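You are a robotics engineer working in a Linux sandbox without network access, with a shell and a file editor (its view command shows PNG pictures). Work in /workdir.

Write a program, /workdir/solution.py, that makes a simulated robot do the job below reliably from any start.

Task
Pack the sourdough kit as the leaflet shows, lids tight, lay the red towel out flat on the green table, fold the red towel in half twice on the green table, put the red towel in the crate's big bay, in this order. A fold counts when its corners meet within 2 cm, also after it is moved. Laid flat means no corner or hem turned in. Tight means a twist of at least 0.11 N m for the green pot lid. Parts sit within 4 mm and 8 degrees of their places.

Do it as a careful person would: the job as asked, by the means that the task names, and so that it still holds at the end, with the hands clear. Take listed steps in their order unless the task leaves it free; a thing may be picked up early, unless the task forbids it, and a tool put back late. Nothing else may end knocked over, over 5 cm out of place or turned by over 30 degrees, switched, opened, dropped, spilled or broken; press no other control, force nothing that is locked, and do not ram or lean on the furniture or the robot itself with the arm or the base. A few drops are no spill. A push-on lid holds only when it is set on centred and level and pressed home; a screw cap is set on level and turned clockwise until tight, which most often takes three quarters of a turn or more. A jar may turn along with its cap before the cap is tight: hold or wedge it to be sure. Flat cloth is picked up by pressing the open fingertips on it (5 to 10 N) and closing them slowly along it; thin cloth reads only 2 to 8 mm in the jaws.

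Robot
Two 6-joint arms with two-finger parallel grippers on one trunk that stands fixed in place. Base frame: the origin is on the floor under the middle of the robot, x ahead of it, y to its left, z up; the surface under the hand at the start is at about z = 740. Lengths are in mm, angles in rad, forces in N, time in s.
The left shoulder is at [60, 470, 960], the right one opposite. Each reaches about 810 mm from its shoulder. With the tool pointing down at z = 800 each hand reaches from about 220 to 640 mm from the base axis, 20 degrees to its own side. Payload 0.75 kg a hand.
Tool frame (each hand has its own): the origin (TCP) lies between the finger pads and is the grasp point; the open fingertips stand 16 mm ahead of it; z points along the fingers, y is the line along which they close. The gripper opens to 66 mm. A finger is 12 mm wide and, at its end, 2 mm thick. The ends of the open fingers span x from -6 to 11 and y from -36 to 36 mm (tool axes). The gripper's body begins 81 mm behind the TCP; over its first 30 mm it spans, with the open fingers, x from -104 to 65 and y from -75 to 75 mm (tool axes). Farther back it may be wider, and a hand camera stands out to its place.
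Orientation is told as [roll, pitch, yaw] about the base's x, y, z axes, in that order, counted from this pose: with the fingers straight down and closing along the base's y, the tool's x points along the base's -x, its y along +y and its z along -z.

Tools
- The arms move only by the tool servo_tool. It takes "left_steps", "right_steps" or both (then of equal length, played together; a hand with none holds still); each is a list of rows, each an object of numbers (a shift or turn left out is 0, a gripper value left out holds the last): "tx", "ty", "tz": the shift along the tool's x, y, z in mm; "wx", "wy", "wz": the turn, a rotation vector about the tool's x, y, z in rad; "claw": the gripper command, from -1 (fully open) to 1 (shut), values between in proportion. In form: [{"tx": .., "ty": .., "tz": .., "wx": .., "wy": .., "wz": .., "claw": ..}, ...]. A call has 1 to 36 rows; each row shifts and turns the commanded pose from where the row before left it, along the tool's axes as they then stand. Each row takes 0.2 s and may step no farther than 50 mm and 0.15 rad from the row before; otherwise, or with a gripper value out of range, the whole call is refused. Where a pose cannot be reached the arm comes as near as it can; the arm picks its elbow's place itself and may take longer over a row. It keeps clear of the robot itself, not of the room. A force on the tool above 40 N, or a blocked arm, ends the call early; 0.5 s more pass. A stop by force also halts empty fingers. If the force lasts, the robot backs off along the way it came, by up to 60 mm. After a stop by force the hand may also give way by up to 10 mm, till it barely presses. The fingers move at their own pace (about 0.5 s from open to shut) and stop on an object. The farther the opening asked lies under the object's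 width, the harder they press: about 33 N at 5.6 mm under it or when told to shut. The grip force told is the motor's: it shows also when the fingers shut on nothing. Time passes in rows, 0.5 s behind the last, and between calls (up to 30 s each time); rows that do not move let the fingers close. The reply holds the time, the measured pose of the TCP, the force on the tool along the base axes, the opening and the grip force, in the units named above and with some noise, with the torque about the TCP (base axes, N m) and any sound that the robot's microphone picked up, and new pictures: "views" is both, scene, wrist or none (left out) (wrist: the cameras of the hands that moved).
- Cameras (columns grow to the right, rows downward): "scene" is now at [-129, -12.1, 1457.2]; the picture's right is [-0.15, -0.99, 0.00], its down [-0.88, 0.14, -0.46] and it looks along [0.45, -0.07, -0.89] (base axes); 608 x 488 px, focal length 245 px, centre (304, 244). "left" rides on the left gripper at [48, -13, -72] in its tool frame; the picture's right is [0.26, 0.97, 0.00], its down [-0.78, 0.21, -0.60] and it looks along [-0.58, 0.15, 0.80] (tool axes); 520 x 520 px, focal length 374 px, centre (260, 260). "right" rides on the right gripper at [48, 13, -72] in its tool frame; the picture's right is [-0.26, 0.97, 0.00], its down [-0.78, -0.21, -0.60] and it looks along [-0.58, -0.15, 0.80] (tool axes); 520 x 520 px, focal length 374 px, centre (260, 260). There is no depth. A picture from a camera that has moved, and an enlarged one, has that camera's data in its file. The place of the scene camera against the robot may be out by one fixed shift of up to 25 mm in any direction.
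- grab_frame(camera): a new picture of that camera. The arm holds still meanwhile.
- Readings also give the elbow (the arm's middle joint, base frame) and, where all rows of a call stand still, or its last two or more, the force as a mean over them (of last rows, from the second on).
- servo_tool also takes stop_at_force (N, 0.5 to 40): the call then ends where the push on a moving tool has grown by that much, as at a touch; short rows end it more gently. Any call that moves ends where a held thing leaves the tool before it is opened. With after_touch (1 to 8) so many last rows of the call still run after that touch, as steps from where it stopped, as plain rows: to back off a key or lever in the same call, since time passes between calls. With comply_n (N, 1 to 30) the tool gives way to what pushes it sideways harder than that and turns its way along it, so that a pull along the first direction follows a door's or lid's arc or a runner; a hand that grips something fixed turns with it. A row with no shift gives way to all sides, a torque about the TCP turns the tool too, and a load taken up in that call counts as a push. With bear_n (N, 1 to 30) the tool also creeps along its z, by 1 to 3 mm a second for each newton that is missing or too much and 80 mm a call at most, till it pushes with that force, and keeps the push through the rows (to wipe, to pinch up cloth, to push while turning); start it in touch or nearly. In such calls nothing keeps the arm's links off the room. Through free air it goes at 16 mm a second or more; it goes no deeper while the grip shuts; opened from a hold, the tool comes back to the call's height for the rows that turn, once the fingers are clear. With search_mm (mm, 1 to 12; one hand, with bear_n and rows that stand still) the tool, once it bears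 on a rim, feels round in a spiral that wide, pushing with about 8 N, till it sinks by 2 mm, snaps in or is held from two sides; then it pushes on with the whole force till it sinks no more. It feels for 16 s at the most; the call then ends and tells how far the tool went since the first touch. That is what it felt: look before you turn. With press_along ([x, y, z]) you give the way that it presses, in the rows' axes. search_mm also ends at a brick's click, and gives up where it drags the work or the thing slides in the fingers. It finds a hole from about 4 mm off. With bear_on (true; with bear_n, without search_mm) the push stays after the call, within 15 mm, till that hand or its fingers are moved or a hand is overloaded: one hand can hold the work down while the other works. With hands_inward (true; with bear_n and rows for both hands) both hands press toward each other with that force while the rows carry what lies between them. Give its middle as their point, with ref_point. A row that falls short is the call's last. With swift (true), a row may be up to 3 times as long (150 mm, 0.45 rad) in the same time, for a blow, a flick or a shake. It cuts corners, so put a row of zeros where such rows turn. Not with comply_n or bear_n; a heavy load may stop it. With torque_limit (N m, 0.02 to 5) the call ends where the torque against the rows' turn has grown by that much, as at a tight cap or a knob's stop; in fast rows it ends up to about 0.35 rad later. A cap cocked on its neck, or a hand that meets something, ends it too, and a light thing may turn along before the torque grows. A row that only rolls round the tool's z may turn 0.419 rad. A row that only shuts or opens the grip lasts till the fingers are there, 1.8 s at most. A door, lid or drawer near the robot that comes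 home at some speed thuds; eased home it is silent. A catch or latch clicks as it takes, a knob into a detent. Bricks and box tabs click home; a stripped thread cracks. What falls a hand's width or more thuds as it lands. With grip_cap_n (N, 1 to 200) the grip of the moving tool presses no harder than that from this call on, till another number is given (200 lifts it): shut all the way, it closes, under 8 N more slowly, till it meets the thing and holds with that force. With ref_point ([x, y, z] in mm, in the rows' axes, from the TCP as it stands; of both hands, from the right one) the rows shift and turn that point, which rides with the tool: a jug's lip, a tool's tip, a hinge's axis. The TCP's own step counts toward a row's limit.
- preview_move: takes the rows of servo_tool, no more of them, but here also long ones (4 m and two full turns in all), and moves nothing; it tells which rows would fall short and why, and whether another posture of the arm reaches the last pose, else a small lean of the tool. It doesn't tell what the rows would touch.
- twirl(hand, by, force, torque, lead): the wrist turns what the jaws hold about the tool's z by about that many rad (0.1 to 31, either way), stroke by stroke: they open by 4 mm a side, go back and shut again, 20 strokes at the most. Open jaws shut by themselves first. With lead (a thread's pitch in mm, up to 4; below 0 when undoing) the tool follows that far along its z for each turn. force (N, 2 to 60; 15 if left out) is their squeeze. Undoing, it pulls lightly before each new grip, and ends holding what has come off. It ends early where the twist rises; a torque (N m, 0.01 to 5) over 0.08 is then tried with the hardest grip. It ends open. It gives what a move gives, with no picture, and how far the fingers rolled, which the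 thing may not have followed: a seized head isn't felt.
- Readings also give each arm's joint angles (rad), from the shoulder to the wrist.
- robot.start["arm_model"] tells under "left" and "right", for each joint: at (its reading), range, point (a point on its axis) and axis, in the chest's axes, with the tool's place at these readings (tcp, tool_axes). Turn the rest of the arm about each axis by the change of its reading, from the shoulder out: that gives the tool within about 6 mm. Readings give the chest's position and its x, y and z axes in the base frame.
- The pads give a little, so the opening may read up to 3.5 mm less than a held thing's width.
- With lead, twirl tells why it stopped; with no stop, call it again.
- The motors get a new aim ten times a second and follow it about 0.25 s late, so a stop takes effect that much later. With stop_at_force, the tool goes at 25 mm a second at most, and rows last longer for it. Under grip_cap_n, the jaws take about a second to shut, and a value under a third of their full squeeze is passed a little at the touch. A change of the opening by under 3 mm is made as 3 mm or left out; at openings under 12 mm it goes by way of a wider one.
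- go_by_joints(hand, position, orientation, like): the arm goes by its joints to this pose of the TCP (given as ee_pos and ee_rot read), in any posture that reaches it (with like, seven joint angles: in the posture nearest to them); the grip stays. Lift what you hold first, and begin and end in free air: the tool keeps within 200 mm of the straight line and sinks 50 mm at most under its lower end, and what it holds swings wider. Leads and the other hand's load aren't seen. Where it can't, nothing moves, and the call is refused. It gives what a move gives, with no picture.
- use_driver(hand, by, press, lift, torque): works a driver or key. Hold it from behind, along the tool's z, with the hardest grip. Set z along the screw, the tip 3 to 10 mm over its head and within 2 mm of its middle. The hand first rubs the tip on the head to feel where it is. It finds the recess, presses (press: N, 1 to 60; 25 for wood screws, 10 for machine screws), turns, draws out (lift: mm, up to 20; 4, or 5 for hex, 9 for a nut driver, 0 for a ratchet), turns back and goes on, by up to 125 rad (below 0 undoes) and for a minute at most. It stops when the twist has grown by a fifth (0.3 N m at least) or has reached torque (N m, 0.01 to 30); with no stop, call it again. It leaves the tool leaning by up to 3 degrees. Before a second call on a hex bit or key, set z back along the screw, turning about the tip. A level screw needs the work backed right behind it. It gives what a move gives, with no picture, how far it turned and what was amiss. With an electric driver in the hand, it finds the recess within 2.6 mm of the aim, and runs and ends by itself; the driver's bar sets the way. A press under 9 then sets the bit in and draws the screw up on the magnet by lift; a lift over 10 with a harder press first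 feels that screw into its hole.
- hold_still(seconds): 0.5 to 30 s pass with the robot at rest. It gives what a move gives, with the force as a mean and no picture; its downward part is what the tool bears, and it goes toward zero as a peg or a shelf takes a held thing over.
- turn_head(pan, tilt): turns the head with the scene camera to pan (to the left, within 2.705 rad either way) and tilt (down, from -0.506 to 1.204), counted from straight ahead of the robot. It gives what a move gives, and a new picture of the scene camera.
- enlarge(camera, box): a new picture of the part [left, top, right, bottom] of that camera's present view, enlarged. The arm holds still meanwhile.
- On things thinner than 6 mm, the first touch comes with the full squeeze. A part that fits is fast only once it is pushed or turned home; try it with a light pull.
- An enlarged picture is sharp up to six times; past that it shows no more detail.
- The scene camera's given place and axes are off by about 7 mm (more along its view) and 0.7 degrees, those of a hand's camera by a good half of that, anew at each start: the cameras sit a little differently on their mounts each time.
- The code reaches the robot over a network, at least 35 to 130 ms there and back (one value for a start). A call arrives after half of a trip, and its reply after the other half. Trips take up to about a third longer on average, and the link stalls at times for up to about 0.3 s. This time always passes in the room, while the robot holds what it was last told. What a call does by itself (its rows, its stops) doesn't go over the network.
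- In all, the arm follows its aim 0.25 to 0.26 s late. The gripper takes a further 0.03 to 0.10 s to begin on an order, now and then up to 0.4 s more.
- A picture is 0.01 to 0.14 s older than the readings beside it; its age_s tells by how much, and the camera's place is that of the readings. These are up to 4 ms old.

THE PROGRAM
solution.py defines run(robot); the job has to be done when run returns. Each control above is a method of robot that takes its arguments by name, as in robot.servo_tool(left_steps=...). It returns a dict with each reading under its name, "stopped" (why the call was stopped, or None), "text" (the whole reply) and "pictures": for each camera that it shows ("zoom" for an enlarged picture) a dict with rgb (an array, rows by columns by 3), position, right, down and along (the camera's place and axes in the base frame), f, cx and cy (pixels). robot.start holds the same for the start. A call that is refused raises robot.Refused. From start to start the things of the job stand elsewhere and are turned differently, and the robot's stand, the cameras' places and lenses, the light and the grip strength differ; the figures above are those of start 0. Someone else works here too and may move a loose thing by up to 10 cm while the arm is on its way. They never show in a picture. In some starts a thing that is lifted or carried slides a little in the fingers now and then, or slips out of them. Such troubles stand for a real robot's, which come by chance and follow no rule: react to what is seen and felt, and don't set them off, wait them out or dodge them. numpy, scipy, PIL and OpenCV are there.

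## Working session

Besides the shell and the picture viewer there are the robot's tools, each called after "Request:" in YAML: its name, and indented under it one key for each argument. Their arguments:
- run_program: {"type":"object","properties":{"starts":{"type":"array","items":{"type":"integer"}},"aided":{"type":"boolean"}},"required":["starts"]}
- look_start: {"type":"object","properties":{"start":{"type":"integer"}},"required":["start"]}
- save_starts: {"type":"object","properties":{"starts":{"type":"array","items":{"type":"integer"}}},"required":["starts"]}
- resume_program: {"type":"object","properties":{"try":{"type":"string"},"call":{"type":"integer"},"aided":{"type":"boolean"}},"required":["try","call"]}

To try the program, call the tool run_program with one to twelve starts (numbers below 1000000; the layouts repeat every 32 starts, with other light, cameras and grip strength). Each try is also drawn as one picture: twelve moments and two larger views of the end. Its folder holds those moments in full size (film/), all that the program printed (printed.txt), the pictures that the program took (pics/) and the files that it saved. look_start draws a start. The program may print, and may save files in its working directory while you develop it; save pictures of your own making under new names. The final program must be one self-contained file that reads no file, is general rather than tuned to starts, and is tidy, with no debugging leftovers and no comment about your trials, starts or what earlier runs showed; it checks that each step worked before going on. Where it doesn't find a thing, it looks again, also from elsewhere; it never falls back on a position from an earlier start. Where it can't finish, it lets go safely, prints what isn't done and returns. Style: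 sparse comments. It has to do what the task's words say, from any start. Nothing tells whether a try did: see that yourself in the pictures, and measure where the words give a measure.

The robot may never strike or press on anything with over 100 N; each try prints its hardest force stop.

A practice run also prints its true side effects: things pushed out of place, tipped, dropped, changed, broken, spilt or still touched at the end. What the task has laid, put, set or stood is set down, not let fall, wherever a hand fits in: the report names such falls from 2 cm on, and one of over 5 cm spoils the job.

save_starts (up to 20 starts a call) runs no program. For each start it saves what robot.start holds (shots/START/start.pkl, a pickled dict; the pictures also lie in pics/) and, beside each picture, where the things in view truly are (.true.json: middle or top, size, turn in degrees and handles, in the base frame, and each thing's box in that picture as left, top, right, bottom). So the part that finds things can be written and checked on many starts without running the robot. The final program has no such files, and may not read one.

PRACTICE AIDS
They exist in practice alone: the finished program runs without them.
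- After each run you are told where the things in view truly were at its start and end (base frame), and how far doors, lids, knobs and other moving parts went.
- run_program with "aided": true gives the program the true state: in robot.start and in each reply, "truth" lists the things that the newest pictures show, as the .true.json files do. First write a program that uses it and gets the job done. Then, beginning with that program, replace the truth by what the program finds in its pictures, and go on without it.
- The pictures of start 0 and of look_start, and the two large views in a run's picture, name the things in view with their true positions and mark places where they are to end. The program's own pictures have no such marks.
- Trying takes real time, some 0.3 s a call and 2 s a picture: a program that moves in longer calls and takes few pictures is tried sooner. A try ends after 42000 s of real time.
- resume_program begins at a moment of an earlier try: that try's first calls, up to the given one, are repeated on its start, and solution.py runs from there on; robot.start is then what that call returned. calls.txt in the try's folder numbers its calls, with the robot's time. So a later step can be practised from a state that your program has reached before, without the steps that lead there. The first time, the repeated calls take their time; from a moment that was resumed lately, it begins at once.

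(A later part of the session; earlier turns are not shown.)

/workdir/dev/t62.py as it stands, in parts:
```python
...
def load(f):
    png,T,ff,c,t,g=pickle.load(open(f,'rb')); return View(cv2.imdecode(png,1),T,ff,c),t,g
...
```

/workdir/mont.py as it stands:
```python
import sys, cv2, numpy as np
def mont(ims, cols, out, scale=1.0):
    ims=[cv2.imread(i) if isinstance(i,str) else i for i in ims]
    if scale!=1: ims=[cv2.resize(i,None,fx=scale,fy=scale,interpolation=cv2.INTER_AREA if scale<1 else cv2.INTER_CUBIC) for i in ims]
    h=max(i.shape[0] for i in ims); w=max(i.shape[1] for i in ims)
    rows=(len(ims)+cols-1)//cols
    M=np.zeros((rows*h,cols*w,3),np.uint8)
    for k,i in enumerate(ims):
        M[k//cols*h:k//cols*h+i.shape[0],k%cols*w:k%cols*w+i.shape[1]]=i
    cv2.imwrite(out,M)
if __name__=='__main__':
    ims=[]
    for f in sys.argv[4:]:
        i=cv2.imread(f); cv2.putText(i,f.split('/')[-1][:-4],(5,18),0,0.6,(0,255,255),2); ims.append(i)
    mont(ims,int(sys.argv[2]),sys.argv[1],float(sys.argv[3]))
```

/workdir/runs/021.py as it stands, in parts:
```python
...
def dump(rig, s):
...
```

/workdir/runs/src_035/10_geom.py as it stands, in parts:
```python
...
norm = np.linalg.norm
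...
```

```bash
cd /workdir; cat src/10_geom.py src/30_kin.py src/40_rig.py src/55_plan.py
```

```text
"""Packs the sourdough kit, lays out and folds the red towel and puts it in the crate's bay."""
import collections
import contextlib
import itertools

import cv2
import numpy as np
from scipy import ndimage, stats
from scipy.spatial import cKDTree
from scipy.spatial.transform import Rotation

TABLE = 740.0
DEG = np.pi / 180
X, Y, Z = np.eye(3)
norm = np.linalg.norm


class Trouble(Exception):
    """A step did not work."""


# ---------------------------------------------------------------- geometry

def first(option):
    return option[0]


def spin(vector):
    return cv2.Rodrigues(np.asarray(vector, float))[0]


def pose(p=(0, 0, 0), R=np.eye(3)):
    T = np.eye(4)
    T[:3, :3], T[:3, 3] = R, p
    return T


def standing(xy, yaw=0.0, z=TABLE):
    return pose([xy[0], xy[1], z], spin(yaw * Z))


def inverse(T):
    return pose(-T[:3, :3].T @ T[:3, 3], T[:3, :3].T)


def carry(T, points):
    return np.asarray(points, float) @ T[:3, :3].T + T[:3, 3]


def shifted(T, by):
    return pose(T[:3, 3] + by, T[:3, :3])


def nudged(T, twist):
    return pose(T[:3, 3] + twist[:3], spin(twist[3:]) @ T[:3, :3])


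def gap(A, B):
    return np.r_[B[:3, 3] - A[:3, 3], Rotation.from_matrix(B[:3, :3] @ A[:3, :3].T).as_rotvec()]


def unit(v):
    v = np.asarray(v, float)
    return v / (norm(v, axis=-1, keepdims=True) + 1e-12)


def wrap(angle):
    return (angle + np.pi) % (2 * np.pi) - np.pi


def bearing(v):
    return np.arctan2(v[1], v[0])


def heading(angle):
    return np.array([np.cos(angle), np.sin(angle), 0.0])


def tilt(T):
    return np.arccos(np.clip(T[2, 2], -1, 1))


def settled(T, place):
    """The pose at that place, turned about its z as nearly like T as can be."""
    return place @ pose(R=spin(bearing(T[:3, 0] @ place[:3, :3]) * Z))


def spread(*sigmas):
    """Covariance of a twist from three deviations in mm and three in degrees."""
    return np.diag((np.array(sigmas, float) * [1, 1, 1, DEG, DEG, DEG] + 1e-5) ** 2)


def downward(yaw, lean=0.0):
    """Tool axes with the fingers pointing down, leaning toward the bearing yaw."""
    return spin(yaw * Z) @ spin((np.pi - lean) * Y)
# ---------------------------------------------------------------- arm geometry

UPPER = np.array([59.4, 0, 300.0])
LINKS = (0 * Z, UPPER, 300 * Z, 0 * Z, 199.7 * Z, 0 * Z)
AXES = (Z, Y, Y, Z, Y, Z)
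REACH = 602.0


def forward(shoulder, q):
    """The tool pose and its Jacobian."""
    p, R, joints = shoulder, np.eye(3), []
    for axis, link, angle in zip(AXES, LINKS, q):
        joints.append((p, R @ axis))
        R = R @ spin(axis * angle)
        p = p + R @ link
    return pose(p, R), np.array([np.r_[np.cross(axis, p - at), axis] for at, axis in joints]).T


def wrist(T):
    return carry(T, -LINKS[4])


def backward(shoulder, T):
    w = wrist(T) - shoulder
    a, b = norm(UPPER), norm(LINKS[2])
    d = min(norm(w), a + b - 0.01)
    rise = np.arccos((a * a + d * d - b * b) / (2 * a * d))
    bend = np.arccos((d * d - a * a - b * b) / (2 * a * b))
    crook = np.arctan2(UPPER[0], UPPER[2])
    q = [bearing(w), np.arctan2(norm(w[:2]), w[2]) - rise - crook, bend + crook]
    R = (spin(q[0] * Z) @ spin((q[1] + q[2]) * Y)).T @ T[:3, :3]
    return np.array(q + [bearing(R[:, 2]), np.arccos(np.clip(R[2, 2], -1, 1)), np.arctan2(R[2, 1], -R[2, 0])])


def weight_moments(q):
    """Roughly what each joint bears of the arm's weight, in N m."""
    T, J = forward(0 * Z, q)
    hand = J[2] + np.cross(J[3:].T, -110 * T[:3, 2])[:, 2]
    upper, fore = (spin(q[1] * Y) @ UPPER)[0], 300 * np.sin(q[1] + q[2])
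    return (-7 * hand + [0, 12 * upper + 4 * fore, 4 * fore, 0, 0, 0]) / 1000
# ---------------------------------------------------------------- the robot

OPEN = 66.0
TIP = np.array([3.4, 0, 15.7])
PAD = np.array([2.6, 0, 11.7])
FIXED = spread(0, 0, 0, 0, 0, 0)
STIFFNESS = np.array([345, 345, 345, 200, 200, 200]) * 1000.0
ROW_KEYS = ('tx', 'ty', 'tz', 'wx', 'wy', 'wz')


class Arm:
    """One arm. Poses are true ones: the errors of its readings are learnt from its camera."""

    def __init__(self, rig, side):
        self.rig, self.side = rig, side
        self.shoulder = np.array(rig.reply['arm_model'][side]['point'][1]) + np.round(rig.reply['chest position'])
        self.sign = np.sign(self.shoulder[1])
        self.errors = np.zeros(18)  # joint zeros, twist of the base, twist of the tool
        self.doubt = np.diag(np.r_[(DEG * np.array([1, .3, .4, 2.5, 2, 2.5])) ** 2,
                                   np.diag(spread(15, 15, 2, .15, .15, .1)), np.diag(spread(.8, .7, .5, .25, .3, .1))])
        self.mount = inverse(self.reading) @ camera_pose(rig.reply['pictures'][side])
        self.slack = np.zeros(6)
        self.command = pose(self.compensated(self.angles)[:3, 3], downward(0))
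        self.bias = np.zeros(6)
        self.aim = self.load = self.hold = None

    @property
    def reading(self):
        R = Rotation.from_euler('xyz', self.rig.reply[self.side + '_ee_rot']).as_matrix()
        return pose(self.rig.reply[self.side + '_ee_pos'], R @ downward(0))

    @property
    def angles(self):
        return backward(self.shoulder, self.reading)

    @property
    def width(self):
        return self.rig.reply[self.side + '_grip_width']

    @property
    def tool(self):
        return self.true(self.angles, self.errors)

    @property
    def tip(self):
        return carry(self.tool, TIP)

    def frames(self, errors):
        return nudged(pose(self.shoulder), errors[6:12]), nudged(pose(), errors[12:])

    def true(self, q, errors):
        base, tool = self.frames(errors)
        return base @ forward(0 * Z, q + errors[:6])[0] @ tool

    def joints(self, T):
        base, tool = self.frames(self.errors)
        return backward(0 * Z, inverse(base) @ T @ inverse(tool)) - self.errors[:6]

    def strain(self, T):
        """0 where the arm reaches the pose with ease, 1 at its limits."""
        w = wrist(T) - self.shoulder - self.errors[6:9]
        if norm(w) > REACH:
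            return (norm(w) - REACH) / 40 + 1
        q = self.joints(T)
        return max(0, (norm(w) - REACH) / 40 + 1, (220 - norm(w[:2])) / 70, (0.55 - q[4]) / 0.33, (q[4] - 1.9) / 0.25,
                   (abs(q[5]) - 2.5) / 0.45, (abs(q[3]) - 2.4) / 0.5, (q[1] - 1.1) / 0.11)

    def radial(self, point):
        return bearing(point[:2] - self.shoulder[:2])

    def compensated(self, q):
        """The command under which the joints come to rest at q, given their sag and friction."""
        load = weight_moments(q)
        friction = np.array([4.0, 3.6 + 1.15 * abs(load[1]), 7.0, 2.2, 1.8, 5.0])
        return forward(self.shoulder, q + (friction * self.slack - 2.9 * load) / 1000)[0]

    def path(self, goal, speed=210.0, start=None, least=1):
        start = self.tool if start is None else start
        qa, qb = self.joints(start), self.joints(goal)
        a, b = start[:3, 3], goal[:3, 3]
        halfway = self.true((qa + qb) / 2, self.errors)
        turn = norm(gap(start, halfway)[3:]) + norm(gap(halfway, goal)[3:])
        count = int(np.ceil(max(norm(b - a) / (0.2 * speed), turn / 0.11, np.abs(qb - qa).max() / 0.2, least)))
        strides = np.ones(count) if count < 2 else np.r_[0.5, np.ones(count - 1), 0.6, 0.2]
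        return [pose(a + s * (b - a), self.true(qa + s * (qb - qa), self.errors)[:3, :3])
                for s in np.cumsum(strides) / strides.sum()]

    def row(self, command, swift=False):
        step = gap(pose(), inverse(self.command) @ command)
        step /= max(1, max(norm(step[:3]) / 49.5, norm(step[3:]) / 0.149) / (3 if swift else 1))
        self.command = self.command @ nudged(pose(), step)
        return dict(zip(ROW_KEYS, map(float, step)))

    def rows(self, path, swift=False):
        rows, last = [], self.angles
        for T in path:
            q = self.joints(T)
            self.slack = np.clip(self.slack + (q - last) / 0.004, -1, 1)
            rows.append(self.row(nudged(self.compensated(q), self.bias), swift))
            last = q
        return rows

    def resync(self):
        self.command, self.bias = self.reading, np.zeros(6)

    def go(self, *goals, **options):
        return self.rig.go(*[{self: goal} for goal in goals], **options)

    def miss(self, goal, point=TIP):
        return carry(self.tool, point) - carry(goal, point)

    def nudge(self, by, point=TIP):
        """A small shift of a point of the tool. The wrist, whose joints stick least, makes most of it."""
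        centre = wrist(self.command)
        lever = carry(self.command, point) - centre
        turn = 0.7 * np.cross(lever, by * (1, 1, 0)) / (lever @ lever)
        command = pose(centre + by - np.cross(turn, lever), spin(turn) @ self.command[:3, :3]) @ pose(LINKS[4])
        self.act([self.row(command)])

    def lower(self, goal, point=TIP, stride=3.0, push=6.0, gate=np.inf):
        """Sinks to the goal in short steered steps, or till the command is ahead by push; returns the height left.

        Above the height gate only friction holds it up, and just there it sinks slowly unless it is well centred."""
        lag, behind, miss = 0.0, 0.0, self.miss(goal, point)
        while miss[2] > 0.7 and lag <= push and behind < 24:
            slow = gate < miss[2] < gate + 6 and norm(miss[:2]) > 1.0
            down = 1.2 if slow else min(stride, miss[2] + 0.5)
            self.nudge(np.r_[-0.6 * np.clip(miss[:2], -4, 4), -down], point)
            height, miss = miss[2], self.miss(goal, point)
            short = down - (height - miss[2])
            lag, behind = max(0.85 * lag + short, 0) * (miss[2] < gate), behind + short
            log('     lower', miss, '%.1f %.1f' % (lag, behind))  #DBG
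        return miss[2]

    def pressing(self, force, start):
        """The command, past the pose start, under which the joints push straight down."""
        q = self.joints(start)
        return self.true(q - force * forward(0 * Z, q)[1][2] / STIFFNESS, self.errors)

    def press(self, force, start):
        return self.rig.follow({self: self.path(self.pressing(force, start), 80, self.aim)}, touching=True)

    def roll(self, angle, step=0.14, **options):
        """Turns the last joint alone."""
        count = int(np.ceil(abs(angle) / step))
        self.command = self.command @ pose(R=spin(angle * Z))
        return self.act([{'wz': float(angle / count)}] * count, **options)

    def grip(self, opening, steps=1, **options):
        claws = 1 - 2 * np.linspace(self.width, opening, steps + 1)[1:] / OPEN
        return self.act([{'claw': float(np.clip(claw, -1, 1))} for claw in claws], **options)

    def check_load(self):
        if self.load and self.width < max(self.load.girth(self.hold) - 12, 0.8):
            part, self.load = self.load, None
            part.T = None
            raise Trouble(f'the {part.name} slipped out of the fingers')

    def act(self, rows, **options):
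        reply = self.rig.call('servo_tool', **{self.side + '_steps': rows}, **options)
        if 'bear_n' in options or reply['stopped']:
            self.resync()
        return reply

    def picture(self):
        """What the hand's camera sees, placed in the tool frame."""
        shot = self.rig.call('grab_frame', camera=self.side)['pictures'][self.side]
        return View(shot['rgb'], self.mount, shot['f'], (shot['cx'], shot['cy']))

    def find_mount(self, views):
        """Places the camera by the outline of the open fingers, against the brightest of all the backgrounds."""
        view = View(np.max([view.rgb for view in views], 0), self.mount, views[0].f, views[0].centre + 0.5)
        fingers = Fingers(self.width)
        slide(view, fingers, [pose()], np.array(list(itertools.product(range(-12, 13), repeat=3))))
        view.T, fingers.T = inverse(fingers.T) @ view.T, pose()
        align(view, {fingers: FIXED}, (), spread(5, 4, 5, .3, .3, .3), (4, 3, 2, 2), self.mount, any_edge=True)
        log('  mount', self.side, '%.2f' % align(view, {fingers: FIXED}, reaches=(2,), any_edge=True)[0][fingers], tw(gap(self.mount, view.T)))  #DBG
        self.mount = view.T

    def correct_roll(self, angle):
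        """The fingers are rolled by that much more about the tool's x than was thought; the camera is not."""
        self.errors[15] += angle
        self.mount = pose(R=spin(-angle * X)) @ self.mount

    def camera_model(self):
        """The camera's pose, and how it changes with the errors."""
        q = self.angles
        T = self.true(q, self.errors) @ self.mount
        return T, np.array([gap(T, self.true(q, self.errors + 1e-5 * e) @ self.mount) for e in np.eye(18)]).T * 1e5


class Rig:
    """The robot: both arms and the scene camera."""

    def __init__(self, robot):
        self.robot, self.reply = robot, robot.start
        self.left, self.right = Arm(self, 'left'), Arm(self, 'right')
        self.arms = self.left, self.right
        self.head, self.sounds = None, ''

    def call(self, name, **arguments):
        try:
            reply = getattr(self.robot, name)(**arguments)
        except self.robot.Refused as refusal:
            for arm in self.arms:
                arm.resync()
            raise Trouble(f'a call was refused: {refusal}') from None
        record(name, arguments, reply)  #DBG
        self.sounds += str(reply.get('heard', ''))
        if 'left_ee_pos' in reply:
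            self.reply = reply
        return reply

    def play(self, rows, **options):
        """Plays the arms' rows together; tells whether they ran to their end."""
        reply = self.call('servo_tool', **{arm.side + '_steps': rows[arm] for arm in rows}, **options)
        if reply['stopped'] or any('out of reach' in key for key in reply):
            for arm in rows:
                arm.resync()
            return False
        return True

    def follow(self, paths, rest=0, touching=False, **options):
        count = max(map(len, paths.values())) + rest
        for arm, path in paths.items():
            arm.aim = path[-1]
        rows = {arm: arm.rows(path + path[-1:] * (count - len(path)), 'swift' in options) for arm, path in paths.items()}
        if not all(self.play({arm: rows[arm][at:at + 36] for arm in paths}, **options) for at in range(0, count, 36)):
            return False
        if not touching:
            for arm in paths:
                arm.bias = gap(arm.compensated(arm.angles), arm.command)
        return True

    def go(self, *legs, speed=210.0, **options):
        """Moves the arms in step through the legs, each of which gives a pose for every arm that moves."""
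        paths = {arm: [arm.tool] for arm in legs[0]}
        for leg in legs:
            count = max(len(arm.path(goal, speed, paths[arm][-1])) for arm, goal in leg.items())
            for arm, goal in leg.items():
                paths[arm] += arm.path(goal, speed, paths[arm][-1], max(count - 2, 1))
        return self.follow({arm: path[1:] for arm, path in paths.items()}, **options)

    def park(self, arms=None):
        paths = {}
        for arm in arms or self.arms:
            goal = pose([290, arm.sign * 620, 1000], downward(0))
            if norm(gap(arm.tool, goal)[:3]) > 40:
                raised = shifted(arm.tool, max(900 - arm.tool[2, 3], 0) * Z)
                paths[arm] = arm.path(raised) + arm.path(goal, start=raised)
        if paths:
            self.follow(paths)

    def face(self, pan, tilt):
        self.call('turn_head', pan=pan, tilt=tilt)
        self.call('hold_still', seconds=0.5)
        shot = self.call('grab_frame', camera='scene')['pictures']['scene']
        self.head = View(shot['rgb'], camera_pose(shot), shot['f'], (shot['cx'], shot['cy']))

    def overview(self, points, f):
        """An enlarged scene picture of focal length f, tiled so as to cover the points."""
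        size = self.head.size
        pixels = np.clip(self.head.project(points), 0, size)
        tile = size * self.head.f / f
        counts = np.minimum(np.ceil(np.ptp(pixels, axis=0) / tile - 0.02), size // tile).astype(int)
        corner = np.clip((pixels.min(0) + pixels.max(0) - counts * tile) / 2, 0, size - counts * tile)
        shots = [[self.call('enlarge', camera='scene', box=np.r_[corner + tile * (i, j), corner + tile * (i + 1, j + 1)]
                            .tolist())['pictures']['zoom'] for i in range(counts[0])] for j in range(counts[1])]
        shot = shots[0][0]
        return View(np.vstack([np.hstack([shot['rgb'] for shot in row]) for row in shots]),
                    self.head.T, shot['f'], (shot['cx'], shot['cy']))
# ---------------------------------------------------------------- keeping clear

PLATE = 200, 833  # front edge and top of the plate that bears the arms
BODY = np.array([[x, y, -81.0] for x in np.linspace(-104, 65, 13) for y in np.linspace(-75, 75, 11)
                 if abs(x) < 50 or abs(y) < 40]
                + [[65, y, z] for z in np.linspace(-72, -150, 6) for y in np.linspace(-45, 45, 7)])


def hand_points(opening):
    fingers = [[x, side * (opening / 2 + y), TIP[2] - d] for d in range(0, 97, 8) for side in (-1, 1)
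               for x in np.linspace(-3 - .353 * d, 10 + .196 * d, 3 + d // 30) for y in (.095 * d, 2 + .445 * d)]
    return np.vstack([fingers, BODY])


def reaching(arm, point, R, least=0, toward=None, ease=0.6):
    """The pose with the fingertips at the point and the axes R leant outward by as nearly least degrees as will do."""
    axis, options = np.cross(heading(arm.radial(point) if toward is None else toward), Z), []
    for lean in sorted(range(0, 85, 2), key=lambda lean: abs(lean - least)):
        T = pose(point, spin(lean * DEG * axis) @ R) @ pose(-TIP)
        options.append((arm.strain(T), T))
        if options[-1][0] < ease:
            break
    return min(options, key=first)[1]


def slanted(T, point):
    """The pose leant a little more about that point of the tool."""
    return pose(carry(T, point), spin(9 * DEG * unit(np.cross(T[:3, 2], Z))) @ T[:3, :3]) @ pose(-point)


class Relief:
    """How high things stand on the table, widened by margins of -1 to 4 cells; the first leaves out the soft towel."""

    def __init__(self, scene, *without):
        hard = TABLE + scene.leaflet
        hard[GRID[..., 0] < PLATE[0]] = PLATE[1]
        for thing in scene.known:
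            if thing not in without:
                for corners in thing.corners():
                    corners = carry(thing.T, corners)
                    hard = np.maximum(hard, footprint(corners) * np.float32(corners[:, 2].max()))
        self.rig, self.heights = scene.rig, hard if 'towel' in without else np.maximum(hard, TABLE + scene.towel)
        self.maps = np.array([cv2.erode(hard, disk(1))] + [cv2.dilate(self.heights, disk(margin)) for margin in range(5)])

    def depths(self, points):
        """How deep the points reach into the relief, for each margin."""
        i, j = cells(points).T
        return (self.maps[:, i, j] - points[:, 2]).max(1)

    def cost(self, arm, T, points, rise=80):
        """How awkward and how tight the pose is; about 40 at the limit of what can be done."""
        strain = max(arm.strain(T), arm.strain(shifted(T, rise * Z)))
        if strain > 1:
            return np.inf
        depths, q = self.depths(carry(T, points)), arm.joints(T)
        return (np.inf if depths[0] > 0 else
                np.clip(depths[1:], 0, 8) @ (6, 2, 1, .5, .3) + 40 * strain ** 3 + 2 * abs(q[3]) + 1.5 * q[5] ** 2)

    def best_pose(self, arm, part, place, hold, play):
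        """The cost and the tool pose of the best way to have the part, held so, at that place, with play for the fingers."""
        points, best = hand_points(min(part.girth(hold) + play, OPEN)), (np.inf, None)
        for turn in range(part.turns):
            T = place @ pose(R=spin(2 * np.pi * turn / part.turns * Z)) @ inverse(hold)
            if abs(T[2, 1]) < 0.15:
                cramped = 0 if part.is_round else 100 * max(arm.strain(slanted(T, TIP)) - 0.85, 0)
                best = min(best, (self.cost(arm, T, points) + cramped, T), key=first)
        return best

    def route(self, arm, goal):
        """Up, across over everything and down to the goal."""
        points, path = hand_points(arm.width), [arm.tool]
        if arm.load:
            points = np.vstack([points] + [carry(arm.hold, corners) for corners in arm.load.corners()])
        top = max(T[2, 3] + self.depths(carry(T, points))[-1] for T in path + arm.path(goal, 60)) + 15
        if not arm.load and norm(arm.miss(goal)[:2]) > 40:
            top = max(top, TABLE + 95)
        for T in [shifted(T, (top - T[2, 3]) * Z) for T in (arm.tool, goal) if T[2, 3] < top] + [goal]:
            path += arm.path(T, start=path[-1])
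        return path[1:]

    def travel(self, goals, rest=2):
        for _ in range(3):
            self.rig.follow({arm: self.route(arm, goal) for arm, goal in goals.items()}, rest)
            for arm in goals:
                arm.check_load()
            if all(norm(arm.miss(goal)) < 12 for arm, goal in goals.items()):
                return
        raise Trouble('an arm is held up')
```

```bash
cd /workdir; cat dev/dbg.py dev/ident.py dev/x13.py dev/x15.py dev/x11.py; cat seg.sh pics.sh
```

```text
def draw(view, things, others=(), scale=1):
    I = cv2.resize(np.uint8(view.rgb[..., ::-1] * (0.6 + 0.4 * view.clear[..., None])), None, fx=scale, fy=scale, interpolation=cv2.INTER_CUBIC)
    for t in things:
        if t.T is None: continue
        P, u, n = trace(view, t, others)
        if len(P) < 2: continue
        o, s = probe(view, t.tint, u, n, 2)
        for a, oo, ss in zip(u, o, s):
            cv2.circle(I, tuple(int(x) for x in ((a + .5) * scale - .5) * 16), 14, (255, 255, 0) if ss > .3 and abs(oo) < 1.5 else (0, 0, 255), -1, cv2.LINE_AA, 4)
    return I


import sys as _sys, pickle as _pickle, time as _time, os as _os
np.set_printoptions(precision=1, suppress=True, linewidth=220)
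DBG = {'n': 0, 'truth': {}, 't': 0, 'out': None, 'log': None, 'offline': False, 't0': _time.time()}
TRUE_NAMES = {'crate': 'sourdough kit crate', 'green pot': 'starter pot', 'yellow pot': 'flour pot', 'purple pot': 'seed pot', 'blue pot': 'salt pot', 'brush': 'round flour brush',
              'scraper': 'small bowl scraper', 'green lid': 'green pot lid', 'yellow lid': 'yellow pot lid', 'purple lid': 'purple pot lid', 'blue lid': 'blue pot lid'}
def tw(g): return g * [1, 1, 1, 1 / DEG, 1 / DEG, 1 / DEG]
def log(*a):
    if DBG['offline']: return print(*a)
    if DBG['out'] is None: DBG['out'] = open('out.txt', 'w', buffering=1)
    print(f"{DBG['n']} {DBG['t']:.0f}s", *a, file=DBG['out'])
def record(name, k, r):
    DBG['n'] += 1; DBG['t'] = r.get('time_s', DBG['t'])
    for t in r.get('truth') or []: DBG['truth'][t['name']] = t
    if DBG['offline']: return
    if DBG['log'] is None: DBG['log'] = open('log.pkl', 'wb')
    _pickle.dump((name, k, {a: b for a, b in r.items() if a != 'pictures'}, _time.time() - DBG['t0']), DBG['log']); DBG['log'].flush()
    odd = {a: b for a, b in r.items() if not a.startswith(('left_', 'right_', 'chest', 'head')) and 'joints allow' not in a and 'times; it has' not in a and a != 'taken' and not a.startswith(('stops so', 'stopped in')) and a not in ('pictures', 'text', 'truth', 'time_s') and b is not None}
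    if odd: log('  !', name, odd)
def show(tag, view, things=(), others=()):
    if not DBG['offline']: cv2.imwrite(f"d{DBG['n']:04d}_{tag}.jpg", draw(view, things, others))
def truth(thing, raw=False):
    t = DBG['truth'].get(TRUE_NAMES.get(thing.name, thing.name))
    if raw: return log('  RAW', t)
    if t and thing.T is not None:
        log('  TRUE', thing.name, t['centre'], 'tilt', t['tilt'], 'yaw', t['yaw'], 'est-true', thing.middle - t['centre'] - DBG.get('gauge', 0), 'tilt %.1f' % (tilt(thing.T) / DEG), 'yaw %.1f' % (bearing(thing.T[:3, 0]) / DEG), {k: v for k, v in t.items() if k not in ('name', 'centre', 'size', 'yaw', 'tilt', 'foot_top_z')})
def gauge(scene):
    t = DBG['truth'].get('green table')
    if t: DBG['gauge'] = scene.table.foot - t['top']; log('gauge', DBG['gauge'])
def seated(packer, part):
    t = DBG['truth'].get(TRUE_NAMES.get(part.name, part.name)); c = DBG['truth'].get('sourdough kit crate')
    if t and c:
        C = standing(c['centre'], bearing(packer.scene.crate.T[:3, 0]))
        log('  SEAT', part.name, np.array(t['centre']) - carry(C @ part.seat, part.height / 2 * Z), 'tilt', t['tilt'], 'yaw', t['yaw'], 'z', t['foot_top_z'], 'crate', c['centre'][:2], c['yaw'], 'F', packer.rig.reply['right_ft_force'])
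def snap(rig, tag, cams=()):
    if DBG['offline']: return
    u = rig.head.project(np.array([470, 60, 830.]))
    rgb = rig.call('enlarge', camera='scene', box=[u[0] - 115, u[1] - 92, u[0] + 115, u[1] + 92])['pictures']['zoom']['rgb']
    cv2.imwrite(f"s{DBG['n']:04d}_{tag}.jpg", np.asarray(rgb)[..., ::-1])
    cloth(tag)
    for c in cams:
        cv2.imwrite(f"s{DBG['n']:04d}_{tag}_{c}.jpg", np.asarray(rig.call('grab_frame', camera=c)['pictures'][c]['rgb'])[..., ::-1])
def cloth(tag=''):
    t = DBG['truth'].get('red towel')
    if t: log('  CLOTH', tag, np.int32(t['own_corners']).tolist(), t['lies_open'], t['top_z'], {k: v for k, v in t.items() if k not in ('name', 'centre', 'corners', 'own_corners', 'lies_open', 'top_z', 'box')})
def show_outline(view, o):
    if DBG['offline']: return
    I = np.uint8(view.rgb[..., ::-1]).copy()
    for p in view.project(o.points[::3]): cv2.circle(I, tuple(map(int, p)), 1, (255, 255, 0), -1)
    for t in o.tips:
        a, b = view.project(np.array([t.point, t.point + 25 * t.out]))
        cv2.line(I, tuple(map(int, a)), tuple(map(int, b)), (0, 255, 255), 2); cv2.putText(I, '%.0f' % (t.angle / DEG), tuple(map(int, b)), 0, .7, (0, 255, 255), 2)
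        if t.hem is not None: cv2.line(I, tuple(map(int, a)), tuple(map(int, view.project(t.point + 45 * t.hem))), (255, 0, 0), 3)
    I = cv2.copyMakeBorder(I, 0, 0, 0, max(660 - I.shape[1], 0), 0)
    x = int(np.clip(view.project(o.points).mean(0)[0] - 330, 0, I.shape[1] - 660))
    cv2.imwrite(f"s{DBG['n']:04d}_look.jpg", I[:, x:x + 660])
    log('  look', 'area %.3f flaw %.1f' % (o.area, o.flaw()), o.sides, np.int32(o.corners[:, :2]).tolist(), [(np.int32(t.point[:2]).tolist(), int(t.angle / DEG)) for t in o.tips]); cloth()
    _pickle.dump((cv2.imencode('.png', np.uint8(view.rgb + .5))[1], view.T, view.f, view.centre + .5, DBG['truth'].get('red towel'), DBG.get('gauge')), open(f"v{DBG['n']:04d}.pkl", 'wb'))
def checkpoint(scene, tag, **more):
    rig = scene.rig
    st = dict(arms=[{k: v for k, v in vars(a).items() if k not in ('rig', 'load')} for a in rig.arms], head=(rig.head.T, rig.head.f, rig.head.centre + .5, rig.head.size),
              things={t.name: t.T for t in [scene.table, scene.crate, scene.rest] + scene.parts}, packed=[t.name for t in scene.packed], towel=scene.towel, leaflet=scene.leaflet, more=more, gauge=DBG.get('gauge', 0))
    _pickle.dump(st, open(f"ck_{DBG['n']:04d}_{tag}.pkl", 'wb')); log('CHECKPOINT', tag)
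def restore(robot):
    import base64, zlib
    S = _pickle.loads(zlib.decompress(base64.b64decode(STATE)))
    now = robot.hold_still(seconds=0.5)['time_s']; st = S[min(S, key=lambda t: abs(t + 0.7 - now))]; log('RESUME', st['more']['name'], now)
    rig = Rig.__new__(Rig); rig.robot, rig.reply, rig.sounds = robot, robot.start, ''
    rig.arms = rig.left, rig.right = Arm.__new__(Arm), Arm.__new__(Arm)
    for a, d in zip(rig.arms, st['arms']): vars(a).update(d, rig=rig, load=None)
    T, f, c, size = st['head']; rig.head = View(np.zeros((size[1], size[0], 3)), T, f, c)
    rig.call('hold_still', seconds=0.5)
    s = Scene(rig)
    for t in [s.table, s.crate, s.rest] + s.parts: t.T = st['things'][t.name]
    s.packed = [t for t in s.parts if t.name in st['packed']]; s.towel, s.leaflet = st['towel'], st['leaflet']; DBG['gauge'] = st['gauge']
    return rig, s, st['more']
STARTS = {0: [276, 86, 1070, 399, -216, 1014, -129, -12, 1457, 2449], 1: [464, 369, 983, 349, -44, 1018, -120, 9, 1465, 2760], 2: [364, 205, 1012, 328, -131, 1007, -124, -3, 1461, 2277], 3: [286, 40, 1076, 364, -279, 1003, -117, -4, 1468, 2683], 4: [360, 211, 1012, 268, -109, 1061, -124, 2, 1461, 3103], 5: [352, 22, 950, 356, -361, 1075, -118, -12, 1467, 2854], 6: [362, 673, 1060, 366, -262, 1015, -97, 0, 1494, 2306], 7: [341, 88, 976, 431, -302, 1016, -126, -10, 1460, 2625], 8: [273, 98, 1052, 321, -148, 1007, -107, -12, 1480, 2462], 9: [345, 76, 986, 361, -208, 974, -99, -1, 1490, 2478], 10: [386, 229, 1038, 342, -86, 1009, -102, 14, 1486, 2717], 11: [463, 304, 974, 328, -130, 982, -105, 1, 1482, 2279], 12: [344, 79, 994, 315, -160, 1040, -124, 0, 1461, 3038], 13: [342, 87, 979, 352, -225, 1047, -102, 7, 1486, 2351], 14: [356, 218, 1011, 343, -79, 1014, -108, 1, 1478, 2718], 15: [395, 604, 939, 393, -444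, 1049, -110, -17, 1477, 2284], 16: [437, 310, 1022, 345, -68, 994, -104, 6, 1484, 2966], 17: [354, 221, 1026, 278, -76, 1057, -121, -8, 1464, 2345], 18: [311, 169, 1058, 329, -129, 1042, -101, -6, 1488, 2460], 19: [396, 275, 1057, 346, -62, 990, -112, 8, 1474, 2687], 20: [341, 91, 1030, 348, -230, 1018, -126, -9, 1460, 2306], 21: [348, 62, 1017, 470, -360, 1015, -116, -14, 1470, 2711], 22: [286, 40, 1057, 402, -298, 1053, -122, -8, 1462, 3007], 23: [265, 118, 1081, 373, -186, 996, -123, -5, 1462, 2447], 24: [408, 221, 993, 347, -55, 1012, -129, 7, 1457, 2292], 25: [353, 223, 1067, 347, -55, 983, -110, 6, 1475, 2681], 26: [418, 261, 979, 286, -23, 1074, -126, -2, 1459, 2288], 27: [347, 66, 1024, 404, -225, 997, -104, -16, 1485, 2374], 28: [328, 132, 1035, 270, -103, 1060, -101, -2, 1488, 2865], 29: [304, 740, 1062, 324, -140, 1045, -102, 4, 1486, 2436], 30: [328, 135, 1040, 332, -120, 1045, -110, -2, 1476, 3028], 31: [286, 44, 1074, 433, -404, 1079, -119, -13, 1466, 2389]}
def identify(s):
    v = list(s['left_ee_pos']) + list(s['right_ee_pos']) + list(s['pictures']['scene']['position']) + [10 * s['pictures']['scene']['f']]
    return min(STARTS, key=lambda i: norm(np.subtract(STARTS[i], v)))
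class Cap(BaseException): pass
_record = record
def record(*a):
    _record(*a)
    if _time.time() - DBG['t0'] > DBG.get('cap', 1e9): raise Cap
import traceback as _tb
def attempt(step):
    try: step(); return True
    except Exception: log('EXCEPTION', _tb.format_exc())
_take = Packer.take
def take(self, arm, part, hold):
    ok = _take(self, arm, part, hold)
    where, lean, side = DBG.get('drops', {}).get(part.name, (None,) * 3)
    if ok and where and side in ('', arm.side):
        del DBG['drops'][part.name]; s = self.scene
        at = {'table': arm.tip * (1, 1, 0) + TABLE * Z, 'free': next(self.free_spots(Relief(s, part), 60), pose(arm.tip * (1, 1, 0) + TABLE * Z))[:3, 3], 'towel': GRID[s.towel > 0].mean(0) + 30 * Z, 'bay': carry(s.crate.T, 20 * Y), 'deck': carry(s.crate.T, [35, -125, 40])}[where]
        T = reaching(arm, at + 95 * Z, downward(arm.radial(at)), min(180 - tilt(hold) / DEG + lean, 60))
        Relief(s, part).travel({arm: T})
        log('DROP', part.name, where, 'tilt %.0f' % (tilt(arm.tool @ arm.hold) / DEG))
        arm.grip(OPEN); arm.go(shifted(arm.tool, 30 * Z)); arm.grip(0); arm.check_load()
    return ok
Packer.take = take
def clear(rig, s, p):
    for _ in range(2):
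        for part in sorted([t for t in s.parts if t.T is not None], key=lambda t: -t.height) + [s.rest]:
            if part.T is None or part.foot[1] > 520: continue
            cost, hold, arm = min(((*p.transfer(p.relief(part), arm, part, part.T), arm) for arm in rig.arms), key=lambda o: o[0] + 40 * (o[2] is rig.right))
            if hold is None: log('CLEAR cannot', part.name); continue
            T = p.relief(part).best_pose(arm, part, part.T, hold, 22)[1]
            arm.grip(part.girth(hold) + 22)
            rig.follow({arm: Relief(s).route(arm, shifted(T, 45 * Z)) + arm.path(T, 90, shifted(T, 45 * Z))})
            arm.grip(0); log('CLEAR', part.name, arm.side, arm.width, 'real %.0f' % (_time.time() - DBG['t0']))
            spot = np.array([340, s.table.foot[1] + arm.sign * 680, TABLE + 150])
            arm.go(shifted(T, 130 * Z), reaching(arm, spot, downward(arm.radial(spot))), speed=240)
            arm.grip(OPEN); part.T = None
        s.survey()
        left = [t for t in DBG['now'] if t['name'] in list(TRUE_NAMES.values())[1:] + ['scraper rest'] and t['centre'][2] > 700 and t['centre'][1] < 520]
        log('CLEAR left', [(t['name'], t['centre']) for t in left])
        if not left: break
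        for part in s.parts:
            if TRUE_NAMES[part.name] not in [t['name'] for t in left]: part.T = None
    s.parts, s.pots, s.lids, s.packed, s.rest.T, s.scraper.was_held, p.set_rest_aside = [], [], [], [s.brush, s.scraper], None, True, lambda: None
_survey = Scene.survey
def survey(self, *a):
    old = dict(DBG['truth']); _survey(self, *a); DBG['now'] = [t for k, t in DBG['truth'].items() if old.get(k) is not t]
Scene.survey = survey
def quarter():
    C = np.array(DBG['truth']['red towel']['own_corners']); return max(norm(a - b) for a in C for b in C)
def again(drape, end, angle, edge):
    log('GAP laid', DBG['V'], '%.0f' % quarter())
    if 20 < quarter() < 70:
        drape.sweep(end, angle, (40 * edge, 100)); drape.fling(end, angle, edge); log('GAP again', DBG['V'], '%.0f' % quarter())
_quartered = Outline.is_quartered
def is_quartered(self):
    log('GAP seen', DBG['V'], '%.0f' % quarter(), _quartered(self)); return quarter() < 60
Outline.is_quartered = is_quartered
_across = Folder.fold_across
def fold_across(self):
    DBG['V'] = 'AB'[DBG['V'] == 'A']; log('FOLD2', DBG['V'], 'real %.0f' % (_time.time() - DBG['t0'])); return _across(self)
Folder.fold_across = fold_across
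def run(robot):
    _pickle.dump(robot.start, open('start.pkl', 'wb'))
    rig = Rig(robot); s = Scene(rig); p, f = Packer(rig, s), Folder(rig, s)
    DBG.update(cap=85 * 60, again=again, V='AB'[identify(robot.start) % 2]); real = lambda: _time.time() - DBG['t0']
    try:
        s.survey(); gauge(s); s.calibrate(); attempt(lambda: clear(rig, s, p))
        for k in range(3):
            log('TOWEL', attempt(lambda: put_towel_away(s, p, f)), 'real %.0f' % real())
            s.survey(); cloth('END')
            if real() > DBG['cap'] - 1200: break
    except Cap: log('CAP')
def run(robot):
    _pickle.dump(robot.start, open('start.pkl', 'wb'))
    rig = Rig(robot); s = Scene(rig); p, f = Packer(rig, s), Folder(rig, s)
    DBG.update(cap=165 * 60); real = lambda: _time.time() - DBG['t0']
    try:
        s.survey(); gauge(s); s.calibrate()
        if not attempt(p.pack): attempt(p.let_go); s.parts = list(s.packed)
        log('PACKED', len(s.packed), 'real %.0f' % real()); checkpoint(s, 'packed')
        for k in range(3):
            log('TOWEL', attempt(lambda: put_towel_away(s, p, f)), 'real %.0f' % real())
            s.survey(); cloth('END')
            for part in s.parts: seated(p, part)
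            if real() > DBG['cap'] - 3600: break
        attempt(p.let_go); attempt(p.put_rest_back)
    except Cap: log('CAP')
# seg.sh run_start from to [width]
grep -vE "lower|  find" runs/$1/out.txt | awk -v a=$2 -v b=$3 '$1+0>=a && $1+0<=b' | sed "s/  */ /g; s/\.0\([],]\)/\1/g; s/'//g; s/ {}//" | cut -c1-${4:-200}
# pics.sh run_start from to
ls runs/$1/s[0-9]*.jpg | awk -v a=$2 -v b=$3 -F'/s' '{n=$NF+0; if(n>=a && n<=b) print $0}'
```

```bash
cd /workdir; cat dev/lib.py; cat dev/t51.py; cat dev/t76.py; ls runs | tail -50 | tr '\n' ' '; ls runs/*/v[0-9]*.pkl | wc -l
```

```text
import os,sys,glob,json,pickle,time
sys.path.insert(0,'/workdir')
from mont import mont
for f in sorted(glob.glob('/workdir/src/*.py'))+['/workdir/dev/dbg.py']: exec(compile(open(f).read(),f,'exec'))
np.set_printoptions(precision=2,suppress=True,linewidth=200)
def pic(f):
    j=json.load(open(f[:-4]+'.json')); j['rgb']=cv2.imread(f)[:,:,::-1].copy(); return j
def vw(f):
    j=pic(f); return View(j['rgb'],camera_pose(j),j['f'],(j['cx'],j['cy']))
def tw(g): return g*[1,1,1,1/DEG,1/DEG,1/DEG]
def reading(r,h): return pose(r[h+'_ee_pos'],Rotation.from_euler('xyz',r[h+'_ee_rot']).as_matrix()@np.diag([-1.,1,-1]))
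def truthT(t):
    if 'top' in t: return standing(t['top'])
    return standing(t['centre'],t['yaw']*DEG,t['foot_top_z'][0])
DBG['offline']=True
def stream(f):
    f=open(f if f.endswith('.pkl') else f'/workdir/runs/{f}/log.pkl','rb')
    while True:
        try: yield pickle.load(f)
        except Exception: return
# folded states seen in looks
from lib import *
import re,ast
for d in sorted(glob.glob('../runs/%s_start*' % sys.argv[1])):
    if not os.path.exists(d+'/out.txt'): continue
    out=[];last=None
    for l in open(d+'/out.txt'):
        m=re.match(r'(\d+) (\d+)s +CLOTH (\w*) *(\[\[.*?\]\]) ([\d.]+) ([\d.]+)',l)
        if not m or m.group(3) in('hung','laid'): continue
        C=np.array(ast.literal_eval(m.group(4)),float); op=float(m.group(5)); top=float(m.group(6))
        if top>800: continue
        g=[norm(C[a]-C[b]) for a,b in((0,1),(3,2),(0,3),(1,2))]
        if last is not None and np.abs(C-last).max()<3: continue
        last=C
        if max(g[:2])<90 and op>.42 and min(g[2:])>300: out.append('%s:H(%d,%d)'%(m.group(1),*g[:2]))
        elif max(g)<110 and op>.19: out.append('%s:Q(%d,%d,%d,%d)'%(m.group(1),*g))
    if out: print(d[8:].replace('_start','/'),' '.join(out))
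# gather symmetry and resulting offsets for halving pinches
from lib import *
import re
for d in sorted(glob.glob('../runs/%s_start*' % sys.argv[1])):
    if not os.path.exists(d+'/out.txt'): continue
    O=open(d+'/out.txt').read().splitlines(); P={}
    for l in O:
        m=re.match(r'(\d+) \d+s pinch (\w+) \[(.*?)\] lean (\d+) \[(.*?)\] ([\d.]+) ([\d.]+) (\d+)',l)
        if m: P.setdefault(int(m[1]),{})[m[2]]=(np.array(m[3].split(),float),np.array(m[5].split(),float),float(m[6]),float(m[7]),int(m[8]))
    P={n:p for n,p in P.items() if len(p)==2}
    if not P: continue
    laid=[int(l.split()[0]) for l in O if 'CLOTH laid' in l]
    C=[None]; 
    for name,k,r,t in stream(d+'/log.pkl'):
        T=[x for x in r.get('truth') or [] if x['name']=='red towel']; C.append(np.array(T[0]['own_corners']) if T else None)
    for n,p in P.items():
        m=next((x for x in laid if n<x<n+16),None)
        if m is None or any(C[i] is None for i in (n-2,n,m)) or p['left'][3]!=50: continue
        a,b=p['left'][0],p['right'][0]; u=unit(a-b); w=np.cross(u,Z); A=C[n-2]; s=(A-a)@w; t=(A-a)@u
        if not(np.abs(np.abs(s)-185)<25).all(): continue
        order=np.lexsort((np.round(t/100),s>0)); D=(C[n]-A)
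        two=norm(a-b)<200
        F=C[m]; 
        if two: near,far=[i for i in range(4) if s[i]<0],[i for i in range(4) if s[i]>0]; print('Q',d[8:].replace('_start','/'),n,'dist',np.int32(s[near+far]),'moved',np.int32(D[near+far]@w),'lat',np.int32(D[near+far]@u),'t0',np.int32(t[near+far]),'laid',np.int32((F-np.median(F,0))[near+far,:2]).tolist(),p['left'][2],p['right'][2])
        else:
            h=heading(25*DEG) if 1 else X; out=[]
            for i,j in (order[[0,2]],order[[1,3]]):
                pre=s[j]+s[i]; mv=(D[j]+D[i])@w; out.append('pre %3d mv %3d,%3d sum %3d got %3d lat %3d(%3d)'%(pre,D[i]@w,D[j]@w,pre+mv,(F[j]-F[i])@h,(F[j]-F[i])@np.cross(Z,h),t[j]-t[i]))
            print('H',d[8:].replace('_start','/'),n,' | '.join(out),p['right'][2],p['left'][2])
031_start35 031_start38 031_start39 031_start41 031_start44 031_start48 031_start49 031_start50 031_start53 031_start55 031_start61 032.py 032_start1 032_start10 032_start14 032_start19 032_start24 032_start25 032_start33 032_start42 032_start46 032_start51 032_start56 032_start57 033_start10 034_start10 035.py 035_start0 035_start11 035_start12 035_start13 035_start15 035_start2 035_start3 035_start4 035_start6 035_start7 035_start8 035_start9 036_start0 036_start11 036_start2 036_start3 036_start4 036_start6 036_start7 036_start9 src_031 src_032 src_035 3194
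```

```bash
cd /workdir; sed -n 1,135p src/20_view.py; cat strip.py
```

```text
# ---------------------------------------------------------------- pictures

# Each tint is a stretch in the plane of log(R/G) and log(B/G), with a tolerance.
TINTS = {
    'table': ((-.22, -.13), (-.29, -.19), .10),
    'green': ((-.60, -.28), (-1.2, -.48), .19),
    'yellow': ((.08, -.72), (.32, -1.9), .20),
    'blue': ((-.41, .21), (-.7, .5), .22),
    'purple': ((.19, .19), (.65, .65), .16),
    'red': ((.66, -.13), (1.7, -.3), .24),
    'wood': ((.12, -.24), (.30, -.60), .11),
    'grey': ((.01, -.07), (-.01, .06), .10),
}


class View:
    """A picture and the pose T of its camera."""

    def __init__(self, rgb, T, f, centre):
        self.T, self.f, self.centre = T, f, np.asarray(centre) - 0.5
        self.rgb = cv2.GaussianBlur(np.asarray(rgb, np.float32), (0, 0), 0.8)
        self.size = np.array(self.rgb.shape[1::-1])
        self.clear = np.ones(self.rgb.shape[:2], np.float32)
        logs = np.log(self.rgb + 6)
        self.chroma = logs[..., ::2] - logs[..., 1:2]
        usual = np.float32([-.255, -.155])
        table = norm(self.chroma[::4, ::4] - usual, axis=2) < .16
        self.maps, self.light = {}, 150.0
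        if table.sum() > 200:
            self.chroma -= np.median(self.chroma[::4, ::4][table], 0) - usual
            self.light = np.median(self.rgb[::4, ::4, 1][table])

    @property
    def eye(self):
        return self.T[:3, 3]

    def tint(self, name):
        if name not in self.maps:
            if name == 'white':
                self.maps[name] = self.tint('grey') * np.clip(5 * self.rgb[..., 1] / self.light - 2.2, 0, 1)
            else:
                a, b, tolerance = map(np.float32, TINTS[name])
                along = np.clip((self.chroma - a) @ (b - a) / ((b - a) @ (b - a)), 0, 1)
                off = norm(self.chroma - a - along[..., None] * (b - a), axis=2)
                self.maps[name] = np.clip(2 - 1.5 * off / tolerance, 0, 1)
        return self.maps[name]

    def project(self, points):
        d = (np.asarray(points) - self.eye) @ self.T[:3, :3]
        return d[..., :2] / np.maximum(d[..., 2:], 1) * self.f + self.centre

    def onto(self, pixels, z):
        d = (np.asarray(pixels) - self.centre) / self.f @ self.T[:3, :2].T + self.T[:3, 2]
        return self.eye + d * (z - self.eye[2]) / d[..., 2:]

    def sees(self, points):
        return sample(self.clear, self.project(points)) > 0.99


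def sample(image, pixels):
    grid = np.asarray(pixels, np.float32)
    if not grid.size:
        return np.zeros(grid.shape[:-1] + image.shape[2:])
    values = cv2.remap(image, grid.reshape(-1, grid.shape[-2], 2), None, cv2.INTER_LINEAR)
    return values.reshape(grid.shape[:-1] + image.shape[2:])


def camera_pose(picture):
    axes = np.array([picture['right'], picture['down'], picture['along']], float).T
    return pose(picture['position'], Rotation.from_matrix(axes).as_matrix())


def blobs(mask, least):
    """The connected patches of a mask, largest first."""
    count, labels, stats, _ = cv2.connectedComponentsWithStats(np.uint8(mask))
    order = sorted(range(1, count), key=lambda k: -stats[k, 4])
    return [labels == k for k in order if stats[k, 4] >= least]


# ---------------------------------------------------------------- shapes

def drum(radius, low, high):
    return np.array([-radius, -radius, low]), np.array([radius, radius, high]), True


def block(low, high):
    return np.array(low, float), np.array(high, float), False


def line(a, b, out, step):
    """Edge samples: each a point, the edge's direction and the way out of the coloured side."""
    a, b = np.array(a, float), np.array(b, float)
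    count = int(np.clip(norm(b - a) / step, 1, 120))
    points = a + (np.arange(count)[:, None] + 0.5) / count * (b - a)
    return np.stack(np.broadcast_arrays(points, unit(b - a), out), 1)


def ring(centre, radius, step, outward=1.0, rise=0.0):
    angles = np.linspace(0, 2 * np.pi, int(2 * np.pi * radius / step) + 6, endpoint=False)
    radial = np.c_[np.cos(angles), np.sin(angles), 0 * angles]
    return np.stack([centre + radius * radial, np.cross(Z, radial), outward * radial + rise * Z], 1)


def drum_outline(low, high, eye, step):
    radius, edges = high[0], []
    for z, side in ((low[2], -1), (high[2], 1)):
        rim = ring(z * Z, radius, step, 0.7, 0.7 * side)
        wall_shows = rim[:, 0, :2] @ eye[:2] > radius ** 2
        edges.append(rim[wall_shows != (side * (eye[2] - z) > 0)])
    if norm(eye[:2]) > radius:
        for side in (-1, 1):
            out = heading(bearing(eye) + side * np.arccos(radius / norm(eye[:2])))
            edges.append(line(radius * out + low[2] * Z, radius * out + high[2] * Z, out, step))
    return edges


def block_outline(low, high, eye, step):
    faces = [(k, side, bound[k]) for k in range(3) for side, bound in ((-1, low), (1, high))]
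    edges = []
    for i, si, ci in faces:
        for j, sj, cj in faces:
            if i != j and si * (eye[i] - ci) > 0 >= sj * (eye[j] - cj):
                a, b, out = low.copy(), high.copy(), np.zeros(3)
                a[[i, j]] = b[[i, j]] = ci, cj
                out[[i, j]] = 0.7 * si, 0.7 * sj
                edges.append(line(a, b, out, step))
    return edges


class Thing:
    """A rigid thing made of drums and blocks; T is the pose of the middle of its foot."""

    def __init__(self, name, tint, solids, rims=(), seat=None):
        self.name, self.tint, self.solids, self.rims, self.seat = name, tint, solids, rims, seat
        self.is_round = solids[0][2]
import sys,cv2,numpy as np,os
# strip.py cols width files...
cols,w=int(sys.argv[1]),int(sys.argv[2]); h=int(w*.78); T=[]
for f in sys.argv[3:]:
    I=cv2.imread(f); k=min(w/I.shape[1],h/I.shape[0]); I=cv2.resize(I,None,fx=k,fy=k,interpolation=cv2.INTER_AREA)[:h,:w]
    I=cv2.copyMakeBorder(I,0,h-I.shape[0],0,w-I.shape[1],0); cv2.putText(I,f.split('start')[-1][:-4].replace('/s0',' '),(2,12),0,.42,(255,255,255),1); T.append(I)
T+=[0*T[0]]*(-len(T)%cols)
cv2.imwrite('/workdir/v/a.png',np.vstack([np.hstack(T[i:i+cols]) for i in range(0,len(T),cols)]))
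```

```bash
cd /workdir/dev; export OMP_NUM_THREADS=1; cat > t80.py <<'E'
# index of all looks with truth
from lib import *
idx=[]
for f in sorted(glob.glob('../runs/*/v[0-9]*.pkl')):
    try: png,T,fo,c,t,g=pickle.load(open(f,'rb'))
    except Exception: continue
    if not t: continue
    C=np.array(t['own_corners'],float)
    idx.append((f,C,t['lies_open'],t['top_z']))
pickle.dump(idx,open('idx.pkl','wb'))
last=None
for f,C,op,top in idx:
    g=max(norm(a-b) for a in C for b in C)
    if g<80 and op>.17 and top<830 and (last is None or np.abs(C-last).max()>3): print(f[8:].replace('_start','/').replace('.pkl',''),int(g),end=' | '); last=C
E
python3 t80.py
```

```text
021/10/v0210 42 | 021/10/v0225 66 | 021/3/v0213 52 | 021/5/v0345 57 | 027/10/v0053 34 | 027/10/v0121 69 | 028/10/v0555 37 | 028/10/v0609 51 | 028/19/v0544 40 | 028/19/v0597 51 | 030/10/v0124 43 | 030/10/v0133 41 | 030/10/v0228 49 | 030/10/v0237 45 | 031/34/v1108 21 | 031/34/v1117 22 | 031/34/v1190 43 | 031/34/v1217 37 | 031/34/v1314 41 | 031/44/v0836 46 | 031/44/v0844 46 | 031/44/v0861 45 | 031/48/v1069 33 | 031/48/v1077 31 | 031/48/v1147 22 | 031/48/v1259 22 | 031/50/v1023 42 | 031/50/v1032 42 | 031/50/v1125 32 | 031/50/v1134 28 | 031/50/v1152 33 | 031/50/v1355 32 | 031/55/v0934 36 | 031/55/v0942 36 | 035/0/v0389 17 | 035/0/v0424 12 | 035/2/v0361 24 | 035/2/v0396 13 | 035/4/v0385 16 | 035/4/v0420 7 | 035/7/v0450 31 | 035/7/v0499 30 | 
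```

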